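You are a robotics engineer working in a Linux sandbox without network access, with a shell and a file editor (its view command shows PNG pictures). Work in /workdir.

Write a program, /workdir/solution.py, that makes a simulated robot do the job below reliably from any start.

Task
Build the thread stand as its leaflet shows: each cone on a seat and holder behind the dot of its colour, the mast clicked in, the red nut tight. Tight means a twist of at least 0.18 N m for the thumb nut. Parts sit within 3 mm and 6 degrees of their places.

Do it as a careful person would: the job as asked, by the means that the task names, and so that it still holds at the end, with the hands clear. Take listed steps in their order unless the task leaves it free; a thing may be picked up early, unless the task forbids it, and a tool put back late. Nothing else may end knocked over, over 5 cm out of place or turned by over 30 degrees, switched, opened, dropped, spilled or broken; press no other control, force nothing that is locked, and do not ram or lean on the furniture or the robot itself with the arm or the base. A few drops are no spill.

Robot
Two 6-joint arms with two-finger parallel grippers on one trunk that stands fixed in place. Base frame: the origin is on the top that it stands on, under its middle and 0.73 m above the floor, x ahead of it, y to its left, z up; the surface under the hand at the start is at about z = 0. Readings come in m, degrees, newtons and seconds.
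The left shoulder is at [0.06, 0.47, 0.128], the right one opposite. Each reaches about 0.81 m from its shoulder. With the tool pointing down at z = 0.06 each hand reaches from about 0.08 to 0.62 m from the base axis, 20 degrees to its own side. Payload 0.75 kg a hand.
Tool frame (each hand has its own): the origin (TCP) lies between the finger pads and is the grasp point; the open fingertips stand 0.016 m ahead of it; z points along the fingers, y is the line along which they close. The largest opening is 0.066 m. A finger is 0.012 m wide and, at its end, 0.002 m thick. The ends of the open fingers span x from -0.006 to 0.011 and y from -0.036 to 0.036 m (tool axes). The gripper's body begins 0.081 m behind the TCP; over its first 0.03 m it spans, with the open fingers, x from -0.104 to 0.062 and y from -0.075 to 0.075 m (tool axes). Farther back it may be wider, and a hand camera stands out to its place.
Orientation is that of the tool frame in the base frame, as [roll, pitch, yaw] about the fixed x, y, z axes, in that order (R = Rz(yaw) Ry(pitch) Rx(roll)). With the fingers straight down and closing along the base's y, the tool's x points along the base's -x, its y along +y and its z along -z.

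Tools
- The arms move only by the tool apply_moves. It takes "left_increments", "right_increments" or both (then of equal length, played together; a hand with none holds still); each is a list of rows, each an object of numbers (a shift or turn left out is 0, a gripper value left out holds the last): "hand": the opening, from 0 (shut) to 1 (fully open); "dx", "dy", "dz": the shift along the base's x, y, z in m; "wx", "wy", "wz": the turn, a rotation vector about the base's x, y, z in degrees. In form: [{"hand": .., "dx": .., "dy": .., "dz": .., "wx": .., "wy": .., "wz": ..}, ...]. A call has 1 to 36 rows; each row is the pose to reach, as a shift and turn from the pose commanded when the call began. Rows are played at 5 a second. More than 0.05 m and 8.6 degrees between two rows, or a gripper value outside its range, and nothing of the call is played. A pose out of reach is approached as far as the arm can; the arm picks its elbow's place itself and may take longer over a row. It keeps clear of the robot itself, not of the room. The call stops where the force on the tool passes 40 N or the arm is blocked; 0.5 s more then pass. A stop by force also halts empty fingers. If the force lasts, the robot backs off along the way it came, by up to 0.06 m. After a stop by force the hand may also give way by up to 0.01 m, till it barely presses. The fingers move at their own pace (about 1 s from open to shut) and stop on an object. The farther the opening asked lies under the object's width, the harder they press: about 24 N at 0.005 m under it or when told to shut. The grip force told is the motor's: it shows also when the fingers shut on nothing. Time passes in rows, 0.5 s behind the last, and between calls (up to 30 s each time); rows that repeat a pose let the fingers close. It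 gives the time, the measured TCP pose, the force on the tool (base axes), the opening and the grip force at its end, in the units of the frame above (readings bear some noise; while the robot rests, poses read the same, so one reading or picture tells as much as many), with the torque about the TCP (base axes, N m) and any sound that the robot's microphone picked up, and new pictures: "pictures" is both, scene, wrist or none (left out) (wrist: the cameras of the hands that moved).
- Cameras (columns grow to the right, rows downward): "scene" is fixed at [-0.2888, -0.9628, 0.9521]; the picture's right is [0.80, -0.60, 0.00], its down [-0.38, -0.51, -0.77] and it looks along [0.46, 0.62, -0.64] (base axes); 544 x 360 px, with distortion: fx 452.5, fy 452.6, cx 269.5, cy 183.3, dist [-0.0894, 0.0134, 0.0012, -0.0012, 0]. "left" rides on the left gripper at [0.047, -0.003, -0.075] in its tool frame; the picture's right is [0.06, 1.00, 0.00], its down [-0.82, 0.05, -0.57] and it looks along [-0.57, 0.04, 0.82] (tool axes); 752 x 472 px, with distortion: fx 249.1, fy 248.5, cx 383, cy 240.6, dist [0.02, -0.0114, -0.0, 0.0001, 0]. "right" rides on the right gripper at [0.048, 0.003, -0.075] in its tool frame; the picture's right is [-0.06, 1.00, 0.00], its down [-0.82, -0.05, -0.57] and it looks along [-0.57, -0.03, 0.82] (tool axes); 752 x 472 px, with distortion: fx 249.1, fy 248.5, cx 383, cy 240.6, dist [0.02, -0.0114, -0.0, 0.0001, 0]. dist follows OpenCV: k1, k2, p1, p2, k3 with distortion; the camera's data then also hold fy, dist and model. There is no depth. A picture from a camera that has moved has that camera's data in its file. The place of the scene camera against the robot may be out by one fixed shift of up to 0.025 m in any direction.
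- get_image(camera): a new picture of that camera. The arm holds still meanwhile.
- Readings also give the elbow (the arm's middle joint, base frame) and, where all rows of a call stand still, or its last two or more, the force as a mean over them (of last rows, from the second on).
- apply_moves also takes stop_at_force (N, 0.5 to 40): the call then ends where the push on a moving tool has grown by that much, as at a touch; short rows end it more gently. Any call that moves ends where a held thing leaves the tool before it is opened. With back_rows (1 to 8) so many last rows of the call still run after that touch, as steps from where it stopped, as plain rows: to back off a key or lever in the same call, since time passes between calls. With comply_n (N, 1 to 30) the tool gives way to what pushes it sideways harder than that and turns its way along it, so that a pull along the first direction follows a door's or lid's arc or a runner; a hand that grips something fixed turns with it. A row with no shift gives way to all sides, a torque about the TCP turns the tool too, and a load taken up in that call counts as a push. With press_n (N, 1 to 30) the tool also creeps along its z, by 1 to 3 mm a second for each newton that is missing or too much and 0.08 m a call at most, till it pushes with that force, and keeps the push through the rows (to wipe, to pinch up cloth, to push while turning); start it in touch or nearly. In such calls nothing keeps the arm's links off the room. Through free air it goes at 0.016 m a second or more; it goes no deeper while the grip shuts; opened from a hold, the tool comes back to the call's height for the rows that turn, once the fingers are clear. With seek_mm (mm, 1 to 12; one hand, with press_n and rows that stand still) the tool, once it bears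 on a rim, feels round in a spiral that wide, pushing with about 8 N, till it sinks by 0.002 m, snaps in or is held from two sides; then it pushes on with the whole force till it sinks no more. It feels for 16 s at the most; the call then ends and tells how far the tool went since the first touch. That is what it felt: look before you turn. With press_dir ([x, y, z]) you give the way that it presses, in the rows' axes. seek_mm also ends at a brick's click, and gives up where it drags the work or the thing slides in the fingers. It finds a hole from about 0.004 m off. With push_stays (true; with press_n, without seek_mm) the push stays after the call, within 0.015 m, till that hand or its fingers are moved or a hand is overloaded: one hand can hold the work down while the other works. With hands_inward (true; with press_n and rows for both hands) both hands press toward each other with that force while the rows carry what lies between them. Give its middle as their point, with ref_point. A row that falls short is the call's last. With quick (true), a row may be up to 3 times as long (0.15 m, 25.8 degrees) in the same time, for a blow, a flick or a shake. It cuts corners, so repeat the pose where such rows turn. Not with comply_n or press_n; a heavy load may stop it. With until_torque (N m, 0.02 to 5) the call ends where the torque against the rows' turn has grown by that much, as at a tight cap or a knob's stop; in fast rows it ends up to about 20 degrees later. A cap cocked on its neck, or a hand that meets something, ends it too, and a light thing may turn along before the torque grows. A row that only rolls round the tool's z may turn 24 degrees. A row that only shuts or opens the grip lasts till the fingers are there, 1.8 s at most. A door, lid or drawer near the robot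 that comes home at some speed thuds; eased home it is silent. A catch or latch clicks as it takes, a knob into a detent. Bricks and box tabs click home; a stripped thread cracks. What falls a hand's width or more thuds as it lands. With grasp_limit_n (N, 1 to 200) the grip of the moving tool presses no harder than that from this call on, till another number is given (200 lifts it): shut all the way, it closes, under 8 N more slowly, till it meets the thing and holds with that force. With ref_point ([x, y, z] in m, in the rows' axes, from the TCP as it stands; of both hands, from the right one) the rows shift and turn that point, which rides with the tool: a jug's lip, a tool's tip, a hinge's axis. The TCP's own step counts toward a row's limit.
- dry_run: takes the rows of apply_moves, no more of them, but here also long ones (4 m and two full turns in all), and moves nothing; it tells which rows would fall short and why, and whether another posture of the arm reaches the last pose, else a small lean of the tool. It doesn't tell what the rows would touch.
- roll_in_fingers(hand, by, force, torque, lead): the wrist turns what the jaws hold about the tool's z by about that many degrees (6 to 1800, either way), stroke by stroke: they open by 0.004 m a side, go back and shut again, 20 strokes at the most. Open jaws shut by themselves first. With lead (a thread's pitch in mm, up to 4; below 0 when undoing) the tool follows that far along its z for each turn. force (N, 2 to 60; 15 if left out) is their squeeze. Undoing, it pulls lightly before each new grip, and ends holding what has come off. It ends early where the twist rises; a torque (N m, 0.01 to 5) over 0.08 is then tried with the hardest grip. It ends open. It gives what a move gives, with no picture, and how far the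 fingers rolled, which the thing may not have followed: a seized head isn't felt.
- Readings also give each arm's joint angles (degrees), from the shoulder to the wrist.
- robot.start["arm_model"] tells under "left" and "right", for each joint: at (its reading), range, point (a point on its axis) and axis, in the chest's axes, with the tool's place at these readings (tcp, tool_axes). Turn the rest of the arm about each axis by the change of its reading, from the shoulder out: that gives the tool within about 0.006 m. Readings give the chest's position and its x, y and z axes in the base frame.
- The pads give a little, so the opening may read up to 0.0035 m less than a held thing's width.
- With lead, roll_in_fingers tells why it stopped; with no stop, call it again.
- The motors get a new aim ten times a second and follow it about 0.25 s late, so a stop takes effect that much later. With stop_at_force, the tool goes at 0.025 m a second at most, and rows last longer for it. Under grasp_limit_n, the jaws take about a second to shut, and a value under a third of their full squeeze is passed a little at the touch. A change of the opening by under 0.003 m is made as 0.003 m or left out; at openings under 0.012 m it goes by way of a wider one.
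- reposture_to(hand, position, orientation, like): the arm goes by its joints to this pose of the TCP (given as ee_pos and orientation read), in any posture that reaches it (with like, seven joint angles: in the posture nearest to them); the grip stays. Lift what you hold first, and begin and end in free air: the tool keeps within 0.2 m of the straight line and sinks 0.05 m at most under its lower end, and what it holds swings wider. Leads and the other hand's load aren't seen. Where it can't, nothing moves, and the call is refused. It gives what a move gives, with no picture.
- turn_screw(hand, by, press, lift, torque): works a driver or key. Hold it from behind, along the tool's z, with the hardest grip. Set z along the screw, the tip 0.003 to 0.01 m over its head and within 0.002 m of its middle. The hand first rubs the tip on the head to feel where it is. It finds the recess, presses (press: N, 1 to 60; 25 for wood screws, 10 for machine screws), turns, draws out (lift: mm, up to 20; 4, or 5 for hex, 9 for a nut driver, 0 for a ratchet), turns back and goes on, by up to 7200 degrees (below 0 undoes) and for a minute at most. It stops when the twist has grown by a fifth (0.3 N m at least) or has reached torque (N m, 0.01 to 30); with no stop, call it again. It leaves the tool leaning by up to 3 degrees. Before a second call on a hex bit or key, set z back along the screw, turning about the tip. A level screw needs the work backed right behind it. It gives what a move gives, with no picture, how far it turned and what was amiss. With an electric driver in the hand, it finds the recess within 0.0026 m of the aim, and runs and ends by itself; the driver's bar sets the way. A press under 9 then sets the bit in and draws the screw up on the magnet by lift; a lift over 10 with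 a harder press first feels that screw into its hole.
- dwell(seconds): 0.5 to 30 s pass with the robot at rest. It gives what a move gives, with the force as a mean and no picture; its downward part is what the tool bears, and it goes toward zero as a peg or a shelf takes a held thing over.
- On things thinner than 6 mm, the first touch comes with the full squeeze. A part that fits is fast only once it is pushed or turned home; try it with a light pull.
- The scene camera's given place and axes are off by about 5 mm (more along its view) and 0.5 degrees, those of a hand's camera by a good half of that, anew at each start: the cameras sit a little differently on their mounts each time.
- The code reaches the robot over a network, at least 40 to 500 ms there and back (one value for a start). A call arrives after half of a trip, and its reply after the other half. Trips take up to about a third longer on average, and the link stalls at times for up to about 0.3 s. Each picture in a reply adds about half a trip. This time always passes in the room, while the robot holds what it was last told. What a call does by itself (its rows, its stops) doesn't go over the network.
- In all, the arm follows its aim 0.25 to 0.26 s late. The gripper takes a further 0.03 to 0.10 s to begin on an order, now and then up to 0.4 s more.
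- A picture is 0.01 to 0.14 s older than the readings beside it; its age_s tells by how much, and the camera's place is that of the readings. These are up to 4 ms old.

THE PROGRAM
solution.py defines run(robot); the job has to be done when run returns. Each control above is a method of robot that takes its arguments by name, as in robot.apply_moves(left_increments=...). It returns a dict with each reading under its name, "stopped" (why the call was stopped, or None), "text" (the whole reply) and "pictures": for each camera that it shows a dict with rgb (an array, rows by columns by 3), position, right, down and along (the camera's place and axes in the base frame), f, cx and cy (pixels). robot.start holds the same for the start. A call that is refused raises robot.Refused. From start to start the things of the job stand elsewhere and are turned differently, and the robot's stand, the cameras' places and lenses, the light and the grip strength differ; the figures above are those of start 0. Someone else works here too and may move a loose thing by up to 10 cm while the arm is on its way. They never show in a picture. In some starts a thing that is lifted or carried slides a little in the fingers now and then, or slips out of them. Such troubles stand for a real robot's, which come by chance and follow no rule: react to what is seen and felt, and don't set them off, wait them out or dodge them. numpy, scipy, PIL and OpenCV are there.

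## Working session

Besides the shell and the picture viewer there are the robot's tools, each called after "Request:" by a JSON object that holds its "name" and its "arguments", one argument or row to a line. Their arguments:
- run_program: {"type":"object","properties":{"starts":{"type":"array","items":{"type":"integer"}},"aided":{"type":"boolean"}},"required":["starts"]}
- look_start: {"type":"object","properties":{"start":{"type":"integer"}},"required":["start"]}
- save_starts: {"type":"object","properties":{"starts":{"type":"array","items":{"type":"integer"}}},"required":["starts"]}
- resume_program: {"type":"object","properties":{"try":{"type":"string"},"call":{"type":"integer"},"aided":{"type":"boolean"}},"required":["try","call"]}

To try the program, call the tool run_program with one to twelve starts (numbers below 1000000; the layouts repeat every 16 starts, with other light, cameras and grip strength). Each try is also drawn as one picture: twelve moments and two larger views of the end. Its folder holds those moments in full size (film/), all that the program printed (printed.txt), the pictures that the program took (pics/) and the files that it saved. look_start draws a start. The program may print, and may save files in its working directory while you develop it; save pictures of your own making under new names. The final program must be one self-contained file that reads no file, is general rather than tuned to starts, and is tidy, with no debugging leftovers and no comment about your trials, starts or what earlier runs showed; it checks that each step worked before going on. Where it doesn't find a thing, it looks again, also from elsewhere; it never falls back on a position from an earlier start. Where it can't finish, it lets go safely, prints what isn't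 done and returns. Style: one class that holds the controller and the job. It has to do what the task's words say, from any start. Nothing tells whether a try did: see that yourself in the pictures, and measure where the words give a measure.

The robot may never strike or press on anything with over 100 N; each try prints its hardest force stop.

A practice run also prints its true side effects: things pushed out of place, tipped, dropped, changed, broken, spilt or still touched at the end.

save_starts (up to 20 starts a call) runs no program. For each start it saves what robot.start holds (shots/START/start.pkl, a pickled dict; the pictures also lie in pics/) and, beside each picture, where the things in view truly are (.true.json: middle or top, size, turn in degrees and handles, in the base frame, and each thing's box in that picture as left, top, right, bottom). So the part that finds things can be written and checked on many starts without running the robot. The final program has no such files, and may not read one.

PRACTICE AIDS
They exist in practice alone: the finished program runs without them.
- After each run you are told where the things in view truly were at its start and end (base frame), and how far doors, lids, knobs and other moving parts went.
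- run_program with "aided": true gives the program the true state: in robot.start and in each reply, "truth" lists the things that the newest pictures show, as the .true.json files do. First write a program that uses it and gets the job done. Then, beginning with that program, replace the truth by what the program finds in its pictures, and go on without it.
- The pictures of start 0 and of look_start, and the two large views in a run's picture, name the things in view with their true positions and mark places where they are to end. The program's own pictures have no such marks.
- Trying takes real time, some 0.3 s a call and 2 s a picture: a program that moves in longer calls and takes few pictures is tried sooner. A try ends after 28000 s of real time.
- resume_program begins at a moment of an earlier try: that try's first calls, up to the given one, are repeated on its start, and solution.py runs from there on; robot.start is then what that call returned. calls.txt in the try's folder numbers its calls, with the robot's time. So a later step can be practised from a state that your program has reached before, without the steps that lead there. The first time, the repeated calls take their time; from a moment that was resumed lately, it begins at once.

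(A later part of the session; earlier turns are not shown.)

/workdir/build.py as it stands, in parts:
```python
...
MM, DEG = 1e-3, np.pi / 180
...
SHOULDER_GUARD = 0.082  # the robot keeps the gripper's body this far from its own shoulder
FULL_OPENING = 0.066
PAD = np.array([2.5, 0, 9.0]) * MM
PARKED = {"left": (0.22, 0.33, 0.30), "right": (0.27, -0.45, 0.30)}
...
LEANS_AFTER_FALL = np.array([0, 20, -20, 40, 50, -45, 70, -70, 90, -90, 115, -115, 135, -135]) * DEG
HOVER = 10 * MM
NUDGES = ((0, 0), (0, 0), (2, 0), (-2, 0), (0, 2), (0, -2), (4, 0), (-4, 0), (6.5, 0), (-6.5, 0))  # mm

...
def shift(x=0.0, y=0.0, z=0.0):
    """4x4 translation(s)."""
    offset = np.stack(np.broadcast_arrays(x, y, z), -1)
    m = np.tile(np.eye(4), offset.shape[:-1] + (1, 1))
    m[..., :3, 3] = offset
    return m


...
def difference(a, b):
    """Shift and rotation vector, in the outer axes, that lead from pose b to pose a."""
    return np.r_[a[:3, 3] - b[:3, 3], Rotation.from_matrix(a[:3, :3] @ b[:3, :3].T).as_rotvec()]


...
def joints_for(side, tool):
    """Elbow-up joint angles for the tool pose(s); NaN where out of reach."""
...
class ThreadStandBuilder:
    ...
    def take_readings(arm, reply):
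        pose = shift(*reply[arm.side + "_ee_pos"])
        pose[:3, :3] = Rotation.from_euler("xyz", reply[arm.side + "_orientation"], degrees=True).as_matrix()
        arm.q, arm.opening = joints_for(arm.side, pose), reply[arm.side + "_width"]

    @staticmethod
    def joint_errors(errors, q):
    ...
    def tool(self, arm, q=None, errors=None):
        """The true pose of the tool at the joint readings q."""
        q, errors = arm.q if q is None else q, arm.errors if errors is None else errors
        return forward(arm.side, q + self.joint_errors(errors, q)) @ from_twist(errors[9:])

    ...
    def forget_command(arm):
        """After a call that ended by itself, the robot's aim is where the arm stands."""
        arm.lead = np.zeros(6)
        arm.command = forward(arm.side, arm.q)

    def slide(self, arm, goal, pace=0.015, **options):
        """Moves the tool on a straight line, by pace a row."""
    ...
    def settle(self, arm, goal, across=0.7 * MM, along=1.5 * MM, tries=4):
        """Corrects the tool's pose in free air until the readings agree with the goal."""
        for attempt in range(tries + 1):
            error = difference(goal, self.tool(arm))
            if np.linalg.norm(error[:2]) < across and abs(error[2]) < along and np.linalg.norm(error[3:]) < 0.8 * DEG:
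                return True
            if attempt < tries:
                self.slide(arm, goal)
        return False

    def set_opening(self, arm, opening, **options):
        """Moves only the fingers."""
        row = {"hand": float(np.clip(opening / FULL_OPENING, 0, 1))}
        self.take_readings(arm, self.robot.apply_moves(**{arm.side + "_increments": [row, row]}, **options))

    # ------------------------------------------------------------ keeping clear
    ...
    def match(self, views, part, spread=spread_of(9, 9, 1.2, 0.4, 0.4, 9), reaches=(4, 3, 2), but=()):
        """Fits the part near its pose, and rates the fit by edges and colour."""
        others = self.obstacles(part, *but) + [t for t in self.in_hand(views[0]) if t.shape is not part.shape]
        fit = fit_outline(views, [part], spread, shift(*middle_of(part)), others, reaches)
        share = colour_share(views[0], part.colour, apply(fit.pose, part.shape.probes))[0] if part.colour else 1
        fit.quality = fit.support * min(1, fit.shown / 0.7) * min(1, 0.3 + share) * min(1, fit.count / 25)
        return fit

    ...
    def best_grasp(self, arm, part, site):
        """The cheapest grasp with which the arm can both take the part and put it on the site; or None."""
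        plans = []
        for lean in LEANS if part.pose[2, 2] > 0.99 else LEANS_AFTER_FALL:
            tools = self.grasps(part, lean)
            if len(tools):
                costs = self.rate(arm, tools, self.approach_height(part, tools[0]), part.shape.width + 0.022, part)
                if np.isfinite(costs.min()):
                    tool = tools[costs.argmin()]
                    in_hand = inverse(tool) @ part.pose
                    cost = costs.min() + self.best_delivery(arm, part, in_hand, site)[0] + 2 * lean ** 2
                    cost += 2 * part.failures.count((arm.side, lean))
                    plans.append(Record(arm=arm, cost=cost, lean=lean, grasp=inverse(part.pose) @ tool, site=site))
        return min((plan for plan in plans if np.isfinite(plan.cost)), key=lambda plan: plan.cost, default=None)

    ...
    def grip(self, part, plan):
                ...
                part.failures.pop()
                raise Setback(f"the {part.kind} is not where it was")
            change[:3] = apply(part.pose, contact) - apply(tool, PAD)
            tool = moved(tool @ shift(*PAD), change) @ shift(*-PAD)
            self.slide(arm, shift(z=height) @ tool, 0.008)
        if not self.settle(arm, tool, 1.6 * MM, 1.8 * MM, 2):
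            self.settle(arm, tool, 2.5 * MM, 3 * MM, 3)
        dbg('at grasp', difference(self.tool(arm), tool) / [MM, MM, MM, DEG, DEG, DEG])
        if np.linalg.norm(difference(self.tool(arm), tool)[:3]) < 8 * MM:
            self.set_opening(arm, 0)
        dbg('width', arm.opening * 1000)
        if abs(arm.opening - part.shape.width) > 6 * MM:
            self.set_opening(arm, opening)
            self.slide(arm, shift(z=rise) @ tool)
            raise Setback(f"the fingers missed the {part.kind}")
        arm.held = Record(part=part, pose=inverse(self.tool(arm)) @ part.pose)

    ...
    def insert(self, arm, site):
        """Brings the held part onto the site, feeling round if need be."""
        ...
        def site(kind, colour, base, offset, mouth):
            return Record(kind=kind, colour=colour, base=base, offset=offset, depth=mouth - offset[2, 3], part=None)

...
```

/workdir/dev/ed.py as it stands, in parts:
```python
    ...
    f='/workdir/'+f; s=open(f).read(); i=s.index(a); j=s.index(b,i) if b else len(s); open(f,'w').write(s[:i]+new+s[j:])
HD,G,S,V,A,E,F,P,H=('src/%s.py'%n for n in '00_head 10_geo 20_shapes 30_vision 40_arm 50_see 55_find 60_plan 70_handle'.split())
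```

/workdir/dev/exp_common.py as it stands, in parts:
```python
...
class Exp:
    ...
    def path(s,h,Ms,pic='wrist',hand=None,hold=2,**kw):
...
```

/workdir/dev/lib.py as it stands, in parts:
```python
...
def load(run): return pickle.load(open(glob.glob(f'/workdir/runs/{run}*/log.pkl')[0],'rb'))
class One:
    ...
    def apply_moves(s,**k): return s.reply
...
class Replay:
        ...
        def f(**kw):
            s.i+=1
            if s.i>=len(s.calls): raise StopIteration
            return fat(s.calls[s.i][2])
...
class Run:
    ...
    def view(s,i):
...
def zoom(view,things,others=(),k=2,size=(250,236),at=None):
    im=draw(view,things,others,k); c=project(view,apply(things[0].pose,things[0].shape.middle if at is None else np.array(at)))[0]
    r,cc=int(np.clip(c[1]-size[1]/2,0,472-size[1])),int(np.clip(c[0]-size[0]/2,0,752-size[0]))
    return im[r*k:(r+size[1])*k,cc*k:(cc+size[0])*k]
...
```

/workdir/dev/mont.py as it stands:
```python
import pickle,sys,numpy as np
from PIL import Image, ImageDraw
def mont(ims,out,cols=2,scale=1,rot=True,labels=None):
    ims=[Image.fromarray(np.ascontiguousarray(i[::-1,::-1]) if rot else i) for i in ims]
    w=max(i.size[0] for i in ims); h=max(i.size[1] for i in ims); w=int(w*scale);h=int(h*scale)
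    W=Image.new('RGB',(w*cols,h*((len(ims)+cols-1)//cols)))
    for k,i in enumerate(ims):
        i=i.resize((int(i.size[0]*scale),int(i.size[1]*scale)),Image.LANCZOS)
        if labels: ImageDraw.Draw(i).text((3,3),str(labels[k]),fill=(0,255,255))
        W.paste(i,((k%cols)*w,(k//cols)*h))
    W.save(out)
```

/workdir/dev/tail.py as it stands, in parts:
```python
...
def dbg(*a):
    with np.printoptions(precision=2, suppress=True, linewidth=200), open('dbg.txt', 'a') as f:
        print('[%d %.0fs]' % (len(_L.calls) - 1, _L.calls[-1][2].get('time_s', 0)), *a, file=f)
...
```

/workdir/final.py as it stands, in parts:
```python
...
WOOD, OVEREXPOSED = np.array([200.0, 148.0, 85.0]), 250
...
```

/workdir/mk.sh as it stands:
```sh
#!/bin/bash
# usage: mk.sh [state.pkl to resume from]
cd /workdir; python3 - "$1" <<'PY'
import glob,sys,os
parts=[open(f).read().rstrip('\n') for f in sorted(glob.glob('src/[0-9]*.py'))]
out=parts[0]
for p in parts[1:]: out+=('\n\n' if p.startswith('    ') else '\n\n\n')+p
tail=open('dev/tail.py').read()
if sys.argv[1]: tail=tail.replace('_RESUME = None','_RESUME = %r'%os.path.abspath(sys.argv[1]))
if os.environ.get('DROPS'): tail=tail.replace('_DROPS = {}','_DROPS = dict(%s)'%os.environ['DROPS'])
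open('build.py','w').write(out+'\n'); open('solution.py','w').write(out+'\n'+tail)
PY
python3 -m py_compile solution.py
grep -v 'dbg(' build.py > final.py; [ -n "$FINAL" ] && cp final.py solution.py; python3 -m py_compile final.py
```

```bash
cd /workdir && grep -n -B16 -A8 "SETBACK the way" runs/031_start2047/dbg.txt | cut -c1-170; grep -n -B8 -A16 "SETBACK the bar" runs/031_start2047/dbg.txt | cut -c1-170;  grep -n -B4 -A8 "SETBACK" runs/031_start2096/dbg.txt | cut -c1-170; grep -c BLOCKED runs/0{25,31}*/dbg.txt
```

```text
33-[66 128s] wide 0.16 0.67
34-[66 128s] in hand 0.67 52 [-1.6  -1.65  5.44 -0.04 26.4   0.23]
35-[66 128s] plate [ 0.54 -0.68 -0.73]
36-[66 128s] align [  5.14  -2.56  -8.03 -20.39 -15.47   0.91]
37-[68 131s] in hand 0.65 52 [-0.05  0.15  0.08  0.01  0.05 -0.04]
38-[68 131s] plate [ 0.32 -0.24 -0.27]
39-[68 131s] align [ 2.72  0.05 -1.2  -8.35 -6.56  0.14]
40-[70 133s] in hand 0.65 54 [ 0.08  0.69 -0.09 -0.07 -0.06  0.28]
41-[70 133s] plate [ 0.38 -0.3  -0.18]
42-[70 133s] align [ 2.21 -1.2  -0.76 -8.49 -6.36  0.16]
43-[72 135s] in hand 0.68 53 [-0.18  0.89  0.23  0.05  0.07 -0.28]
44-[72 135s] plate [ 0.32 -0.26 -0.03]
45-[72 135s] align [ 2.31 -1.26 -1.18 -8.08 -6.39  0.13]
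46-[76 138s] mouth [ 0.28 -1.85 10.1   8.08  6.39 -0.13]
47-[77 139s] lowered [ 0.32 -1.84 24.33  7.97  6.38 -0.21] 57
48-[77 139s] BLOCKED 82
49:[78 140s] SETBACK the way to the seat's place is barred
50-[80 147s] in hand 0.7 54 [ 0.23 -0.18  0.05 -0.11  0.08  0.47]
51-[80 147s] align [ 0.27 -0.66  0.81 -0.62 -0.17 -0.04]
52-[83 150s] mouth [-0.76 -0.08 -3.21  0.19  0.4  -0.29]
53-[84 151s] lowered [0.23 0.26 0.35 0.14 0.11 0.03] 0
54-[87 155s] placed 0.89 [-8.46 -0.85 -0.02 -0.07 -0.16 -0.01]
55-[87 155s] PLAN seat [392.29  99.67] right 30 6.33 seat
56-[90 167s] locate seat 0.95 [-5.59 -2.79 -0.96 -0.16  0.12  0.  ]
57-[92 169s] locate seat 0.88 [-0.04  0.05  0.09 -0.02  0.12 -0.02]
246-[317 557s] placed 0.83 [-0.06 -0.02  1.71  0.03 -0.06  0.22]
247-[317 557s] PLAN bar [ 130.22 -131.41] right 0 3.38 bar
248-[319 562s] locate bar 0.99 [-0.34  1.33  2.88  0.43  0.1   0.06]
249-[321 564s] locate bar 0.97 [ 0.08  0.03 -0.32 -0.02  0.04  0.1 ]
250-[322 566s] at grasp [-0.12  0.23  1.69 -0.26  0.05  0.12]
251-[323 567s] width 21.4
252-[325 569s] in hand 0.95 107 [ 0.14  0.1  -0.01 -0.01 -0.11  0.06]
253-[326 572s] STOP apply_moves stopped in row 6 (right hand): the held thing left the tool; the commanded pose is now the measured one
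254:[326 572s] SETBACK the bar slipped out of the fingers
255-[328 575s] again 0.89 [-37.33 -12.37 -78.38]
256-[328 575s] PLAN bar [ 175.17 -107.39] right 10 3.46 bar
257-[330 578s] locate bar 0.98 [-0.36  0.04  0.9   0.15  0.   -0.  ]
258-[332 580s] locate bar 0.94 [-0.06 -0.1   0.07 -0.03  0.03  0.1 ]
259-[334 583s] at grasp [ 0.06 -0.2   0.05 -0.05 -0.09 -0.03]
260-[335 584s] width 21.4
261-[337 586s] in hand 0.88 106 [-0.21  0.14 -0.    0.   -0.01  0.12]
262-[339 591s] mast 0.81 75 [ 0.18 -0.93  0.2   0.06  0.02  0.14]
263-[341 594s] in hand 0.92 106 [ 0.02 -0.01  0.24 -0.07 -0.16 -0.05]
264-[341 594s] align [-0.08 -0.75  1.73 -0.19 -0.16 -0.07]
265-[343 596s] mouth [-0.14 -0.54 -1.56 -0.11  0.27 -0.01]
266-[344 598s] lowered [ 0.35 -0.18  1.19 -0.04 -0.14  0.15] 26
267-[345 601s] lowered [-0.43  0.42  0.51  0.24 -0.27 -0.03] 0
268-[348 605s] placed 0.92 [-0.35  0.47  0.9   0.19  0.   -0.08]
269-[348 605s] PLAN collar [ 216.85 -439.94] right 0 4.46 collar
270-[350 610s] locate collar 0.87 [-0.45  1.72  0.39  0.02  0.06 -0.01]
157-[229 436s] at grasp [ 0.22  0.33 -0.28 -0.07  0.04  0.05]
158-[230 438s] width 45.900000000000006
159-[232 440s] in hand 0.89 110 [ 0.4   0.14 -0.48  0.22 -0.47  0.01]
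160-[233 443s] STOP apply_moves stopped in row 5 (right hand): the held thing left the tool; the commanded pose is now the measured one
161:[233 443s] SETBACK the cone slipped out of the fingers
162-[235 445s] again 0.38 [-19.76 -33.55 -57.76]
163-[237 448s] again 0.66 [-14.79 -24.98 -62.28]
164-[237 448s] fallen 0.84 [ 299.2  -365.42   51.57    0.34]
165-[237 448s] PLAN cone [ 299.2  -365.42] right 10 0.06 cone
166-[239 452s] locate cone 0.91 [-0.51  0.09  0.59  0.4   0.07  0.  ]
167-[241 455s] locate cone 0.89 [-0.05  0.11 -0.48 -0.02 -0.02 -0.01]
168-[243 458s] at grasp [-0.   -0.54  0.21 -0.07 -0.03  0.18]
169-[244 460s] width 45.900000000000006
runs/025_start100/dbg.txt:0
runs/025_start101/dbg.txt:2
runs/025_start96/dbg.txt:0
runs/025_start97/dbg.txt:0
runs/025_start98/dbg.txt:0
runs/025_start99/dbg.txt:0
runs/031_start2030/dbg.txt:0
runs/031_start2035/dbg.txt:0
runs/031_start2047/dbg.txt:2
runs/031_start2051/dbg.txt:0
runs/031_start2061/dbg.txt:0
runs/031_start2065/dbg.txt:0
runs/031_start2096/dbg.txt:0
runs/031_start99/dbg.txt:0
```

```bash
cd /workdir && dev/x <<'EOF'
calls=load('031_start99')
for i,(n,k,r) in enumerate(calls):
    if r.get('stopped') or 309<=i<=317 or 350<=i<=357 or 360<=i<=369:
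        print(i,len(k.get('right_increments',[])),np.array(r['right_ee_pos'])*1000,r['right_contact_force'],r['right_width'],r['right_grip_force'],r['right_joint angles'] if 'right_joint angles' in r else '', (r['stopped'] or '')[:60])
print(calls[315][2]['text'][:900])
EOF
python3 dev/summ.py 031 | grep start99 | cut -c1-1500
```

```text
268 2 [  98.5 -213.5   16.5] [-1.1, -1.2, 3.9] 0.0446 1.2 [80.6, -3.0, 0.0, 138.7, 1.7, 42.6, -29.0] stopped in row 2 (right hand): the force on the tool passed 
271 2 [  98.4 -213.4   16.5] [-1.1, -1.5, 3.5] 0.0446 1.1 [80.6, -3.1, 0.0, 138.8, 1.8, 42.4, -29.7] stopped in row 2 (right hand): the force on the tool passed 
292 2 [ 289.2 -462.8   16.4] [0.3, -2.2, 6.1] 0.0438 1.4 [-8.4, -4.4, 0.0, 141.6, 15.8, 48.1, 47.5] stopped in row 2 (right hand): the force on the tool passed 
295 2 [ 289.2 -462.9   16.6] [0.4, -2.4, 5.9] 0.0438 1.0 [-8.3, -4.5, 0.0, 141.7, 15.7, 48.0, 47.6] stopped in row 2 (right hand): the force on the tool passed 
309 13 [ 232.5 -406.3   54. ] [0.7, 0.2, 7.0] 0.0531 0.0 [18.5, -23.7, 0.0, 149.0, 2.0, 53.2, 3.1] 
310 1 [ 232.3 -406.3   53.8] [-0.4, -0.3, 6.8] 0.0531 0.0 [18.5, -23.7, 0.0, 149.1, 2.0, 53.2, 3.1] 
311 4 [ 235.5 -406.4   30.7] [-0.5, 0.4, 5.9] 0.0531 0.1 [18.4, -18.9, 0.0, 151.0, 2.0, 46.6, 3.6] 
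312 1 [ 235.6 -406.4   30.4] [0.9, -0.3, 6.2] 0.0531 0.0 [18.4, -18.9, 0.0, 151.0, 2.0, 46.5, 3.7] 
313 3 [ 235.  -406.8   16.8] [0.6, 1.7, 7.2] 0.0531 0.1 [18.4, -16.4, 0.0, 152.5, 2.0, 42.3, 3.7] 
314 2 [ 235.1 -406.7   15.9] [-5.7, -2.8, 30.6] 0.0529 0.0 [18.4, -16.2, 0.0, 152.6, 2.1, 42.0, 3.5] 
315 2 [ 235.4 -405.5   16.3] [-1.8, 3.4, 4.0] 0.0327 0.0 [18.4, -16.3, 0.0, 152.6, 2.4, 42.0, 3.6] stopped in row 1 (right hand): the force on the tool passed 
316 4 [ 238.5 -404.4   39.4] [2.3, 0.4, -10.4] 0.0333 0.1 [18.4, -20.7, 0.0, 150.2, 2.3, 48.0, 3.7] 
317 1 [ 238.8 -404.3   39.7] [2.8, 0.2, -10.7] 0.0333 0.0 [18.4, -20.7, 0.0, 150.1, 2.3, 48.0, 3.7] 
350 4 [ 235.5 -405.5   30.1] [0.4, 0.6, 6.7] 0.053 0.1 [17.2, -9.9, 0.0, 143.7, 3.4, 56.9, 1.2] 
351 1 [ 235.3 -405.6   30. ] [0.1, 0.4, 6.5] 0.053 0.2 [17.2, -9.9, 0.0, 143.7, 3.4, 56.9, 1.2] 
352 3 [ 234.9 -404.9   15.7] [1.1, -1.5, 9.6] 0.053 0.0 [17.7, -7.5, 0.0, 145.0, 3.1, 53.0, 1.7] 
353 2 [ 235.1 -404.9   15.5] [-3.1, 0.1, 19.4] 0.0529 0.0 [17.6, -7.4, 0.0, 145.0, 3.2, 52.8, 1.2] 
354 2 [ 235.3 -405.    15.3] [-4.5, 2.6, 32.7] 0.0528 0.0 [17.4, -7.4, 0.0, 145.1, 3.5, 52.7, 1.1] 
355 2 [ 236.  -408.2   15.7] [-0.4, -0.5, -0.7] 0.0476 0.4 [16.9, -7.4, 0.0, 144.9, 2.8, 53.0, 1.4] stopped in row 1 (right hand): the force on the tool passed 
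356 2 [ 236.1 -404.8   15.6] [1.7, -0.1, 3.5] 0.0527 0.1 [17.3, -7.5, 0.0, 145.0, 3.5, 52.8, 1.2] 
357 4 [ 238.8 -403.4   56.2] [2.1, 0.3, -10.3] 0.0529 0.1 [17.4, -14.0, 0.0, 141.1, 3.3, 62.8, 1.4] 
360 5 [ 232.9 -402.3   29.9] [0.0, -1.6, 6.6] 0.0529 0.0 [30.0, -21.6, 0.0, 153.9, -11.7, 43.5, 75.8] 
361 1 [ 232.8 -402.4   29.7] [-0.8, -1.8, 7.8] 0.0529 0.1 [30.0, -21.5, 0.0, 153.9, -11.7, 43.5, 75.8] 
362 3 [ 232.5 -403.    18.1] [-1.3, 0.6, 7.6] 0.0529 0.0 [29.8, -19.2, 0.0, 155.2, -12.5, 39.8, 77.0] 
363 2 [ 232.3 -403.1   18. ] [-0.5, 1.4, 7.6] 0.0529 0.0 [29.8, -19.2, 0.0, 155.2, -12.5, 39.8, 77.0] 
364 2 [ 232.1 -403.3   17.8] [-1.3, 0.5, 6.2] 0.0529 0.0 [29.8, -19.2, 0.0, 155.2, -12.5, 39.8, 77.0] 
365 2 [ 232.  -403.4   17.7] [-1.0, 1.4, 6.8] 0.0529 0.0 [29.8, -19.2, 0.0, 155.3, -12.5, 39.8, 77.0] 
366 2 [ 232.  -403.4   17.6] [-2.4, 1.5, 7.1] 0.0529 0.1 [29.8, -19.2, 0.0, 155.3, -12.5, 39.8, 77.0] 
367 2 [ 231.9 -403.5   17.4] [-1.5, 0.3, 5.5] 0.0529 0.0 [29.8, -19.2, 0.0, 155.3, -12.5, 39.8, 77.0] 
368 2 [ 231.8 -403.5   17.3] [-2.8, -1.8, 5.8] 0.0303 32.2 [29.8, -19.1, 0.0, 155.3, -12.5, 39.7, 77.0] 
369 4 [ 232.7 -402.8   38.1] [2.3, 1.9, -11.3] 0.0303 32.3 [29.8, -23.0, 0.0, 152.9, -11.0, 46.2, 75.2] 
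419 36 [ 408.6 -376.5  215.3] [8.7, 3.2, 10.0] 0.0299 32.2 [19.7, -2.1, 0.0, 95.4, -8.5, 83.4, 75.8] stopped in row 34 (right hand): the torque grew by the amoun
time_s: 536.9
left_ee_pos: [0.2184, 0.3307, 0.3001]
left_orientation: [-179.8, 0.1, 179.8]
left_contact_force: [0.5, -0.3, 0.3]
left_mean force: [-0.06, -0.18, 0.17]
left_moment: [0.03, -0.02, -0.02]
left_width: 0.066
left_grip_force: 0.0
left_joint angles: [41.3, -26.3, 0.0, 101.6, 0.1, 104.6, 41.0]
left_elbow: [0.0001, 0.522, 0.4231]
right_ee_pos: [0.2354, -0.4055, 0.0163]
right_orientation: [178.2, 1.7, -167.0]
right_contact_force: [-1.8, 3.4, 4.0]
right_mean force: [-5.52, -1.64, 29.35]
right_moment: [-0.19, -0.11, 0.02]
right_width: 0.0327
right_grip_force: 0.0
right_joint angles: [18.4, -16.3, 0.0, 152.6, 2.4, 42.0, 3.6]
right_elbow: [0.034, -0.4791, 0.4332]
right joints allow a turn about the tool's z of: [170.0, -180.0]
chest position: [0.0001, -0.0, 0.1281]
chest axes: [[1.0, 0.0, 0.0001], [0.0, 1.0, -0.0002], [-0.0001, 0.0002, 1.0]]
stops so far: 5, the hardest at 47 N
stopped 
031_start99 se np np <37 placed 0.92 [3 1 0 0 0 0]> se10 <44 grasp [-1  0  3]> np np np <60 placed 0.84 [4 1 0 0 0 0]> se se <87 grasp [ 0 -1  3]> ho ho ho ho co co co-12 co ma ba <268 the force on the tool passed its limit at > <271 the force on the tool passed its limit at > <271 grasp [0 0 4]> co-12 <292 the force on the tool passed its limit at > <295 the force on the tool passed its limit at > <295 grasp [0 1 4]> nu <315 the force on the tool passed its limit at > <317 hand 0.34 [ 2  0 13  0  6  0]> <321 hand 0.47 [1 0 7 0 2 0]> <323 hand 0.39 [-1  0  8  0 20  0]> <331 SB the nut slipped out of the fingers> <335 again 0.0 [ -3.14 -197.85 -206.96]> <335 F 0 > <337 again 0.0 [ 47.62 -167.39 -206.96]> <337 F 0 > <339 F 0 > <341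 again 0.0 [ -26.03 -288.18 -206.96]> <341 F 0 > <343 again 0.0 [ 37.59 -186.97 -206.96]> <343 F 0 > <345 F 0 > <347 again 0.82 [-172.98 -26.58 -207.07]> nu-12 <355 the force on the tool passed its limit at > <357 SB the fingers missed the nut> nu10 <367 grasp [-1 -1  4]> <419 the torque grew by the amount asked; the c> TIGHT True 
```

```bash
cd /workdir && sed -n 14,33p runs/031_start2047/dbg.txt | cut -c1-150; dev/x <<'EOF'
for run,rng in (('025_start101',range(59,69)),('031_start2047',range(57,67))):
    calls=load(run)
    for i in rng:
        n,k,r=calls[i]; rows=k.get('left_increments',[])
        print(i,len(rows),np.array([rows[-1].get(a,0)*1000 for a in('dx','dy','dz')]) if rows else '',np.array(r['left_ee_pos'])*1000,r['left_orientation'],r['left_contact_force'],r['left_moment'],r['left_width'])
R=Run('025_start101'); ims=[]
for i in (59,68):
    v=R.view(i); ims.append(zoom(v,[v.held.part,R.b.plate],k=3,size=(250,200)))
R=Run('031_start2047')
for i in [j for j in R.looks if 54<j<67][-2:]:
    v=R.view(i); ims.append(zoom(v,[v.held.part,R.b.plate],k=3,size=(250,200)))
cv2.imwrite('/tmp/a.png',np.vstack([np.hstack(ims[:2]),np.hstack(ims[2:])])[...,::-1])
EOF
```

```text
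[44 88s] lowered [ 1.89 -2.9   7.25 -0.95 -0.74 -0.04] 0
[45 90s] lowered [ 1.99 -2.75  7.76 -1.03 -0.8  -0.08] -5
[46 92s] lowered [ 1.75 -3.02  8.79 -1.44 -0.52  0.01] -10
[49 96s] plate [0.82 0.62 1.85]
[49 96s] placed 0.88 [-0.53 -0.11 -0.07 -0.    0.02 -0.  ]
[49 96s] PLAN seat [474.48 131.75] left 40 7.26 seat
[51 104s] locate seat 0.91 [-0.76  1.65  1.12 -0.07 -0.21  0.04]
[53 106s] locate seat 0.89 [-0.14 -0.18  0.   -0.01 -0.12  0.03]
[54 107s] at grasp [-0.17  0.47  1.15  0.21  0.36  0.09]
[55 109s] width 53.900000000000006
[57 111s] in hand 0.84 44 [-0.38 -0.66  0.08  0.06 -0.14 -0.1 ]
[59 116s] in hand 0.82 45 [ 0.03 -0.03  0.08  0.01  0.05 -0.02]
[59 116s] plate [ 0.69 -0.69 -0.23]
[59 116s] align [ 0.8  -1.39 -0.13 -0.03  0.13 -0.  ]
[60 118s] mouth [-0.12  0.01 -0.06  0.11 -0.07  0.04]
[61 119s] lowered [ 1.35 -1.13  5.62 -0.61 -0.27  0.02] 57
[62 121s] lowered [ 2.09 -1.62  8.7  -1.01 -0.98 -0.24] 52
[63 124s] lowered [ 5.71 -7.06 50.91 -4.42 -2.9  -0.19] 0
[63 124s] BLOCKED 51
[66 128s] wide 0.16 0.67
59 1 [0. 0. 0.] [ 405.8 -126.1  108.9] [175.0, 38.7, 117.3] [-11.5, 22.1, -1.8] [0.27, 0.07, 0.06] 0.0542
60 2 [  2.93   3.61 -10.4 ] [ 407.1 -126.   103.4] [175.1, 38.5, 117.4] [-1.2, 0.3, 3.8] [0.24, 0.07, 0.02] 0.0542
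61 2 [-0.8   1.7  10.07] [ 407.1 -123.6  101.7] [175.2, 37.7, 117.4] [-3.8, 2.9, -1.6] [-0.24, -0.22, -0.01] 0.0542
62 2 [-1.6  -2.94 22.43] [ 407.5 -124.4  103. ] [175.1, 38.1, 117.4] [8.9, -16.6, -1.8] [0.3, 0.2, 0.0] 0.0542
63 6 [ -0.77  -0.69 -47.62] [ 407.4 -126.3   94.9] [175.1, 38.7, 117.4] [0.2, 0.3, 7.7] [0.3, 0.26, 0.01] 0.0542
64 5 [-0.04 -0.06 -5.  ] [ 407.7 -126.8   90.5] [175.1, 39.0, 117.4] [4.6, -6.4, 12.6] [0.37, 0.29, -0.02] 0.0542
65 10 [ -0.38  -0.57 -52.27] [ 411.2 -133.9   80.7] [174.8, 43.2, 116.7] [-3.0, 4.9, 26.2] [0.24, 0.24, 0.05] 0.0522
66 7 [ 0.93 -0.7  88.02] [ 407.  -126.1  114.5] [175.2, 38.8, 117.6] [-13.6, 25.3, -4.4] [-0.32, -0.07, -0.04] 0.0522
67 2 [-1.19  2.68 21.46] [ 406.6 -126.1  113. ] [174.9, 38.7, 117.0] [13.5, -22.4, -0.7] [-0.04, -0.05, -0.02] 0.0522
68 1 [0. 0. 0.] [ 406.6 -126.   113.1] [174.9, 38.7, 117.0] [11.9, -20.6, -0.4] [0.01, -0.07, 0.01] 0.0522
57 1 [0. 0. 0.] [468.6 119.1  46.5] [175.5, 41.6, 164.3] [-1.0, 1.9, -8.0] [-0.24, -0.07, -0.25] 0.0539
58 18 [ -67.66 -248.17   47.46] [ 403.9 -129.8  110.2] [173.5, 39.2, 120.8] [-12.1, 23.6, -2.5] [0.32, 0.2, 0.04] 0.0539
59 1 [0. 0. 0.] [ 403.9 -130.   110.4] [173.5, 39.3, 120.8] [-9.5, 22.2, -1.5] [0.31, 0.22, 0.03] 0.0539
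60 2 [ 1.4  -1.12 -7.02] [ 404.5 -131.4  103.2] [173.5, 39.2, 120.8] [-11.1, 22.3, -0.9] [0.3, 0.23, 0.08] 0.0539
61 6 [  0.48   2.63 -19.68] [ 405.6 -132.8   94.8] [173.8, 39.9, 120.8] [3.8, -7.0, 9.8] [0.37, 0.24, 0.06] 0.0537
62 5 [-1.88 -1.12 -5.  ] [ 406.1 -133.5   92.9] [173.3, 40.6, 120.1] [8.3, -14.4, 14.5] [0.38, 0.29, 0.05] 0.0529
63 10 [ -2.17  -1.48 -52.39] [ 408.4 -139.9   82.8] [173.6, 44.5, 119.8] [-3.3, 7.6, 23.9] [0.25, 0.26, 0.06] 0.0524
64 7 [ 2.08  0.01 83.91] [ 403.7 -132.4  109.2] [173.7, 39.6, 120.4] [-9.2, 19.1, -2.0] [-0.21, -0.13, 0.0] 0.0524
65 2 [ 1.63  3.   36.02] [ 404.  -131.8  116.2] [173.7, 39.5, 120.7] [8.4, -17.4, -1.8] [0.2, 0.13, 0.0] 0.0524
66 1 [0. 0. 0.] [ 404.3 -132.4  120.4] [173.7, 40.0, 120.7] [14.2, -28.8, 0.5] [0.3, 0.21, 0.06] 0.0524
```

View /tmp/a.png

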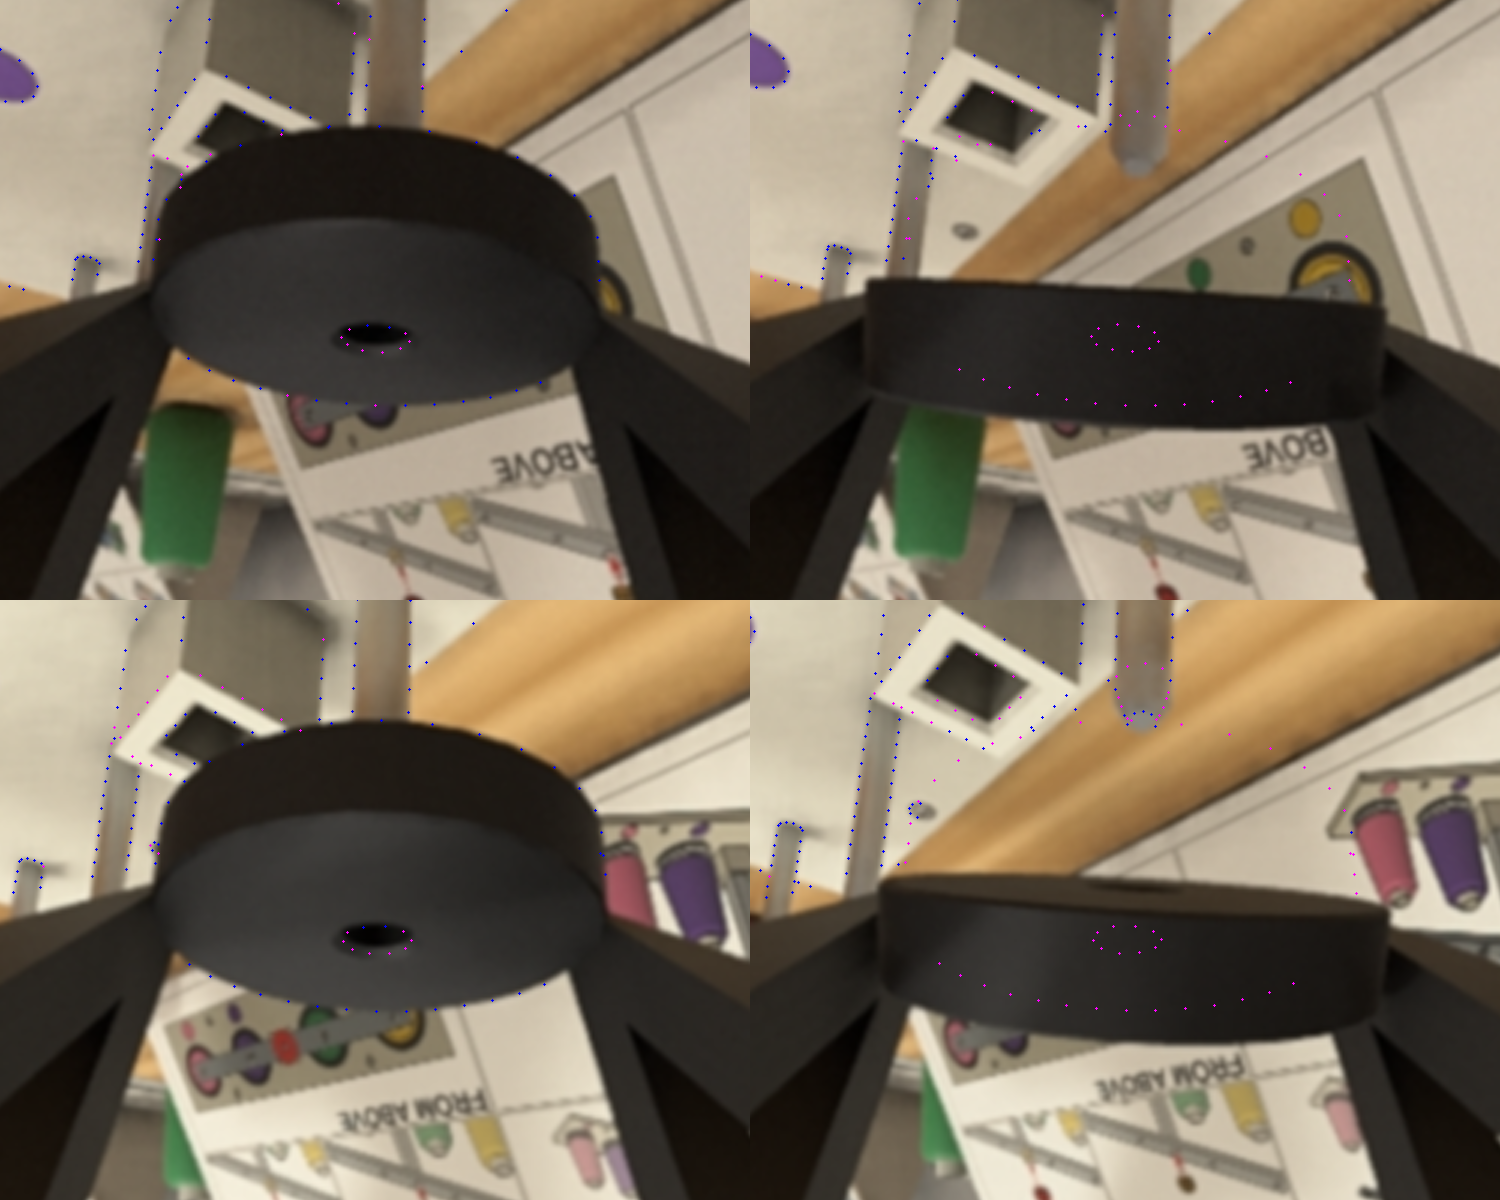

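```bash
cd /workdir && cat > dev/lean.py <<'EOF'
import glob,re,pickle,sys,collections,numpy as np
sys.path.insert(0,'/workdir/dev')
from lib import *
T=collections.defaultdict(list); F=[]
for d in sorted(glob.glob('/workdir/runs/0*')):
    if int(d.split('/')[-1][:3])<int(sys.argv[1]) or not os.path.exists(d+'/dbg.txt') or not os.path.exists(d+'/log.pkl'): continue
    calls=pickle.load(open(d+'/log.pkl','rb')); cur=None
    for l in open(d+'/dbg.txt'):
        m=re.match(r'\[(\d+) \d+s\] PLAN (\w+) \[.*\] (\w+) (-?\d+) ([\d.]+) (\w+)',l)
        if m: cur=dict(kind=m[2],side=m[3],lean=int(m[4]),cost=float(m[5]),to=m[6],lag=[],blocked=0,run=d[-14:]); T[cur['kind']].append(cur); continue
        if cur is None: continue
        m=re.match(r'\[(\d+) \d+s\] lowered \[(.*)\] (-?\d+)',l)
        if m and not cur['blocked']:
            cur['lag'].append(float(m[2].split()[2])); cur['elbow']=calls[int(m[1])][2][cur['side']+'_joint angles'][3] if cur['side']+'_joint angles' in calls[int(m[1])][2] else 0
        if 'BLOCKED' in l: cur['blocked']+=1
        if 'SETBACK' in l: cur=None; continue
        m=re.match(r'\[(\d+) \d+s\] at grasp',l)
        if m: F.append((calls[int(m[1])][2][cur['side']+'_contact_force'][2],cur['kind'],cur['run']))
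for kind in T:
    by=collections.defaultdict(list)
    for c in T[kind]:
        if c['lag'] and c['to']!='table': by[(c['lean'] if abs(c['lean'])<=40 else 99,c['elbow']<45)].append(c)
    print(kind,'; '.join('%d%s n%d lag%.1f/%.1f B%d'%(k[0],'far' if k[1] else '',len(v),np.median([c['lag'][0] for c in v]),np.max([c['lag'][0] for c in v]),sum(c['blocked']>0 for c in v)) for k,v in sorted(by.items())))
print(np.percentile([f[0] for f in F],[5,50,90,95,99]),len(F)); print(sorted(F)[-12:])
print([(c['run'],c['kind'],c['side'],c['lean'],c['elbow'],c['lag']) for k in T for c in T[k] if c['blocked']])
EOF
python3 dev/lean.py 18
```

```text
seat -20 n1 lag-1.9/-1.9 B0; -12 n1 lag-1.8/-1.8 B0; 0 n33 lag0.1/3.3 B0; 10 n30 lag-0.2/5.7 B0; 20 n37 lag0.2/8.9 B0; 30 n28 lag0.4/8.1 B0; 40 n12 lag0.4/7.3 B2
holder -12 n5 lag-2.3/0.5 B0; 0 n86 lag0.3/3.9 B0; 10 n33 lag0.3/5.3 B0; 20 n4 lag0.6/7.8 B0; 30 n1 lag2.4/2.4 B0; 99 n8 lag1.2/6.1 B1
cone -12 n9 lag0.4/2.3 B0; 0 n72 lag0.1/2.1 B0; 10 n25 lag0.7/3.6 B0; 20 n6 lag-0.2/1.9 B0; 30 n6 lag1.2/3.7 B0; 40 n2 lag-1.8/-1.5 B0; 99 n4 lag0.3/0.7 B0
mast 0 n21 lag0.6/8.2 B0; 10 n6 lag1.4/10.1 B0; 99 n2 lag8.8/9.0 B2
bar 0 n11 lag0.2/2.3 B0; 10 n10 lag0.8/1.6 B0; 20 n5 lag1.7/2.2 B0; 30 n1 lag1.9/1.9 B0
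collar -12 n3 lag0.7/2.8 B0; 0 n6 lag1.9/7.9 B0; 10 n13 lag1.3/4.3 B0; 20 n4 lag2.3/11.1 B0; 99 n1 lag-1.7/-1.7 B0
nut 0 n20 lag1.5/4.8 B0; 10 n5 lag3.0/6.3 B0; 20 n3 lag5.1/5.7 B0
[-2.8   5.35  6.8   7.2  13.81] 700
[(9.0, 'cone', 'uns/019_start1'), (9.6, 'seat', 'uns/020_start5'), (10.2, 'cone', 'ns/023_start49'), (11.4, 'holder', 'ns/021_start12'), (13.8, 'seat', 'ns/031_start99'), (15.2, 'holder', 'ns/021_start12'), (15.9, 'seat', 'ns/031_start99'), (17.0, 'seat', 'ns/031_start99'), (18.9, 'collar', 'ns/023_start43'), (19.2, 'seat', 'ns/031_start99'), (30.6, 'nut', 'ns/031_start99'), (32.7, 'nut', 'ns/031_start99')]
[('s/025_start101', 'seat', 'left', 40, 50.7, [5.82, 6.44, 49.04]), ('/031_start2047', 'seat', 'left', 40, 49.8, [5.62, 8.7, 50.91]), ('ns/024_start56', 'holder', 'left', 50, 63.5, [6.07, 1.79, 38.3]), ('ns/021_start11', 'mast', 'left', 50, 68.3, [8.58, 13.38, 17.75]), ('ns/023_start44', 'mast', 'right', 50, 102.5, [9.03, 13.88]), ('ns/024_start55', 'mast', 'right', -90, 134.8, [9.22])]
```

```bash
cd /workdir && cat > /tmp/e.py <<'EOF'
def sub(path, old, new):
    s = open(path).read()
    assert s.count(old) == 1, (path, old, s.count(old))
    open(path, 'w').write(s.replace(old, new))
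HD,A,P,H=['src/%s.py'%n for n in ('00_head','40_arm','60_plan','70_handle')]
sub(HD,'''FULL_OPENING = 0.066
''','''TOUCH = 11.5  # N upward: more than the joints' friction makes the force read in free air
FULL_OPENING = 0.066
''')
sub(HD,'''HOVER = 10 * MM
''','''STEEP_LEAN = 35 * DEG  # beyond it, a push tilts the wrist and so jams the part on its pin
HOVER = 10 * MM
''')
sub(A,'''        arm.q, arm.opening = joints_for(arm.side, pose), reply[arm.side + "_width"]
''','''        arm.q, arm.opening = joints_for(arm.side, pose), reply[arm.side + "_width"]
        arm.borne = reply[arm.side + "_contact_force"][2] > TOUCH
''')
sub(A,'''        """Corrects the tool's pose in free air until the readings agree with the goal."""
        for attempt in range(tries + 1):
            error = difference(goal, self.tool(arm))
''','''        """Corrects the tool's pose until the readings agree with the goal; eases off if it bears on something."""
        for attempt in range(tries + 1):
            error = difference(goal, self.tool(arm))
            if arm.borne and error[2] < 0:
                dbg('BORNE', error / [MM, MM, MM, DEG, DEG, DEG])
                self.slide(arm, shift(z=1.5 * MM - error[2]) @ goal)
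                return True
''')
sub(A,'''    def set_opening(self, arm, opening, **options):
        """Moves only the fingers."""
        row = {"hand": float(np.clip(opening / FULL_OPENING, 0, 1))}
        self.take_readings(arm, self.robot.apply_moves(**{arm.side + "_increments": [row, row]}, **options))
''','''    def set_opening(self, arm, opening):
        """Moves only the fingers, and goes on where a stop has halted them; tells whether they got there."""
        row = {"hand": float(np.clip(opening / FULL_OPENING, 0, 1))}
        for _ in range(3):
            reply = self.robot.apply_moves(**{arm.side + "_increments": [row, row]})
            self.take_readings(arm, reply)
            if not reply["stopped"]:
                return True
            self.forget_command(arm)
        return False
''')
sub(H,'''        if np.linalg.norm(difference(self.tool(arm), tool)[:3]) < 8 * MM:
            self.set_opening(arm, 0)
        dbg('width', arm.opening * 1000)
        if abs(arm.opening - part.shape.width) > 6 * MM:
''','''        shut = np.linalg.norm(difference(self.tool(arm), tool)[:3]) < 9 * MM and self.set_opening(arm, 0)
        dbg('width', arm.opening * 1000)
        if not shut or abs(arm.opening - part.shape.width) > 6 * MM:
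''')
sub(P,'''                    cost += 2 * part.failures.count((arm.side, lean))
''','''                    cost += 2 * part.failures.count((arm.side, lean))
                    cost += 4 * (abs(lean) > STEEP_LEAN and site.kind != "table")
''')
EOF
python3 /tmp/e.py && grep -n "set_opening" src/*.py && ./mk.sh && dev/x <<'EOF'
# force readings in free air at the end of downward moves, to check TOUCH
import re,collections
F=collections.defaultdict(list)
for d in sorted(glob.glob('/workdir/runs/0[23]*')):
    if not os.path.exists(d+'/dbg.txt') or not os.path.exists(d+'/log.pkl'): continue
    calls=pickle.load(open(d+'/log.pkl','rb')); side=None
    for l in open(d+'/dbg.txt'):
        m=re.match(r'\[(\d+) \d+s\] PLAN (\w+) \[.*\] (\w+)',l)
        if m: side=m[3]; kind=m[2]
        m=re.match(r'\[(\d+) \d+s\] (mouth|align|locate|at grasp)',l)
        if m and side: F[m[2]].append((calls[int(m[1])][2][side+'_contact_force'][2],kind,d[-13:]))
for k,v in F.items(): print(k,len(v),np.percentile([f[0] for f in v],[50,90,99]),sorted(v)[-5:])
EOF
```

```text
src/40_arm.py:140:    def set_opening(self, arm, opening):
src/70_handle.py:39:        shut = np.linalg.norm(difference(self.tool(arm), tool)[:3]) < 9 * MM and self.set_opening(arm, 0)
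src/70_handle.py:42:            self.set_opening(arm, opening)
src/70_handle.py:199:        self.set_opening(arm, SHAPES["nut"].width + 0.012)
src/70_handle.py:204:        self.set_opening(arm, 0)
src/70_handle.py:232:        self.set_opening(arm, min(part.shape.width + 0.011, FULL_OPENING))
locate 1263 [4.8 6.3 7.3] [(7.8, 'nut', 's/031_start99'), (8.0, 'cone', 's/025_start97'), (8.2, 'cone', 's/023_start49'), (8.2, 'cone', 's/023_start49'), (8.3, 'cone', 's/023_start49')]
at grasp 619 [ 5.3   6.8  14.95] [(17.0, 'seat', 's/031_start99'), (18.9, 'collar', 's/023_start43'), (19.2, 'seat', 's/031_start99'), (30.6, 'nut', 's/031_start99'), (32.7, 'nut', 's/031_start99')]
align 675 [-0.9   5.86  9.85] [(10.8, 'collar', '/025_start100'), (10.9, 'nut', 'ns/020_start6'), (11.1, 'bar', 's/023_start44'), (11.8, 'collar', 'ns/020_start6'), (12.5, 'nut', 's/022_start34')]
mouth 570 [1.3  6.1  9.95] [(10.3, 'nut', 'ns/020_start6'), (10.5, 'nut', 's/023_start44'), (10.5, 'nut', 's/025_start98'), (11.5, 'bar', 'ns/020_start6'), (11.8, 'collar', 'ns/020_start6')]
```

```bash
cd /workdir && sed -i 's/^TOUCH = 11.5 /TOUCH = 14 /' src/00_head.py && ./mk.sh && awk 'length>120' final.py | wc -l
```

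```text
1
```

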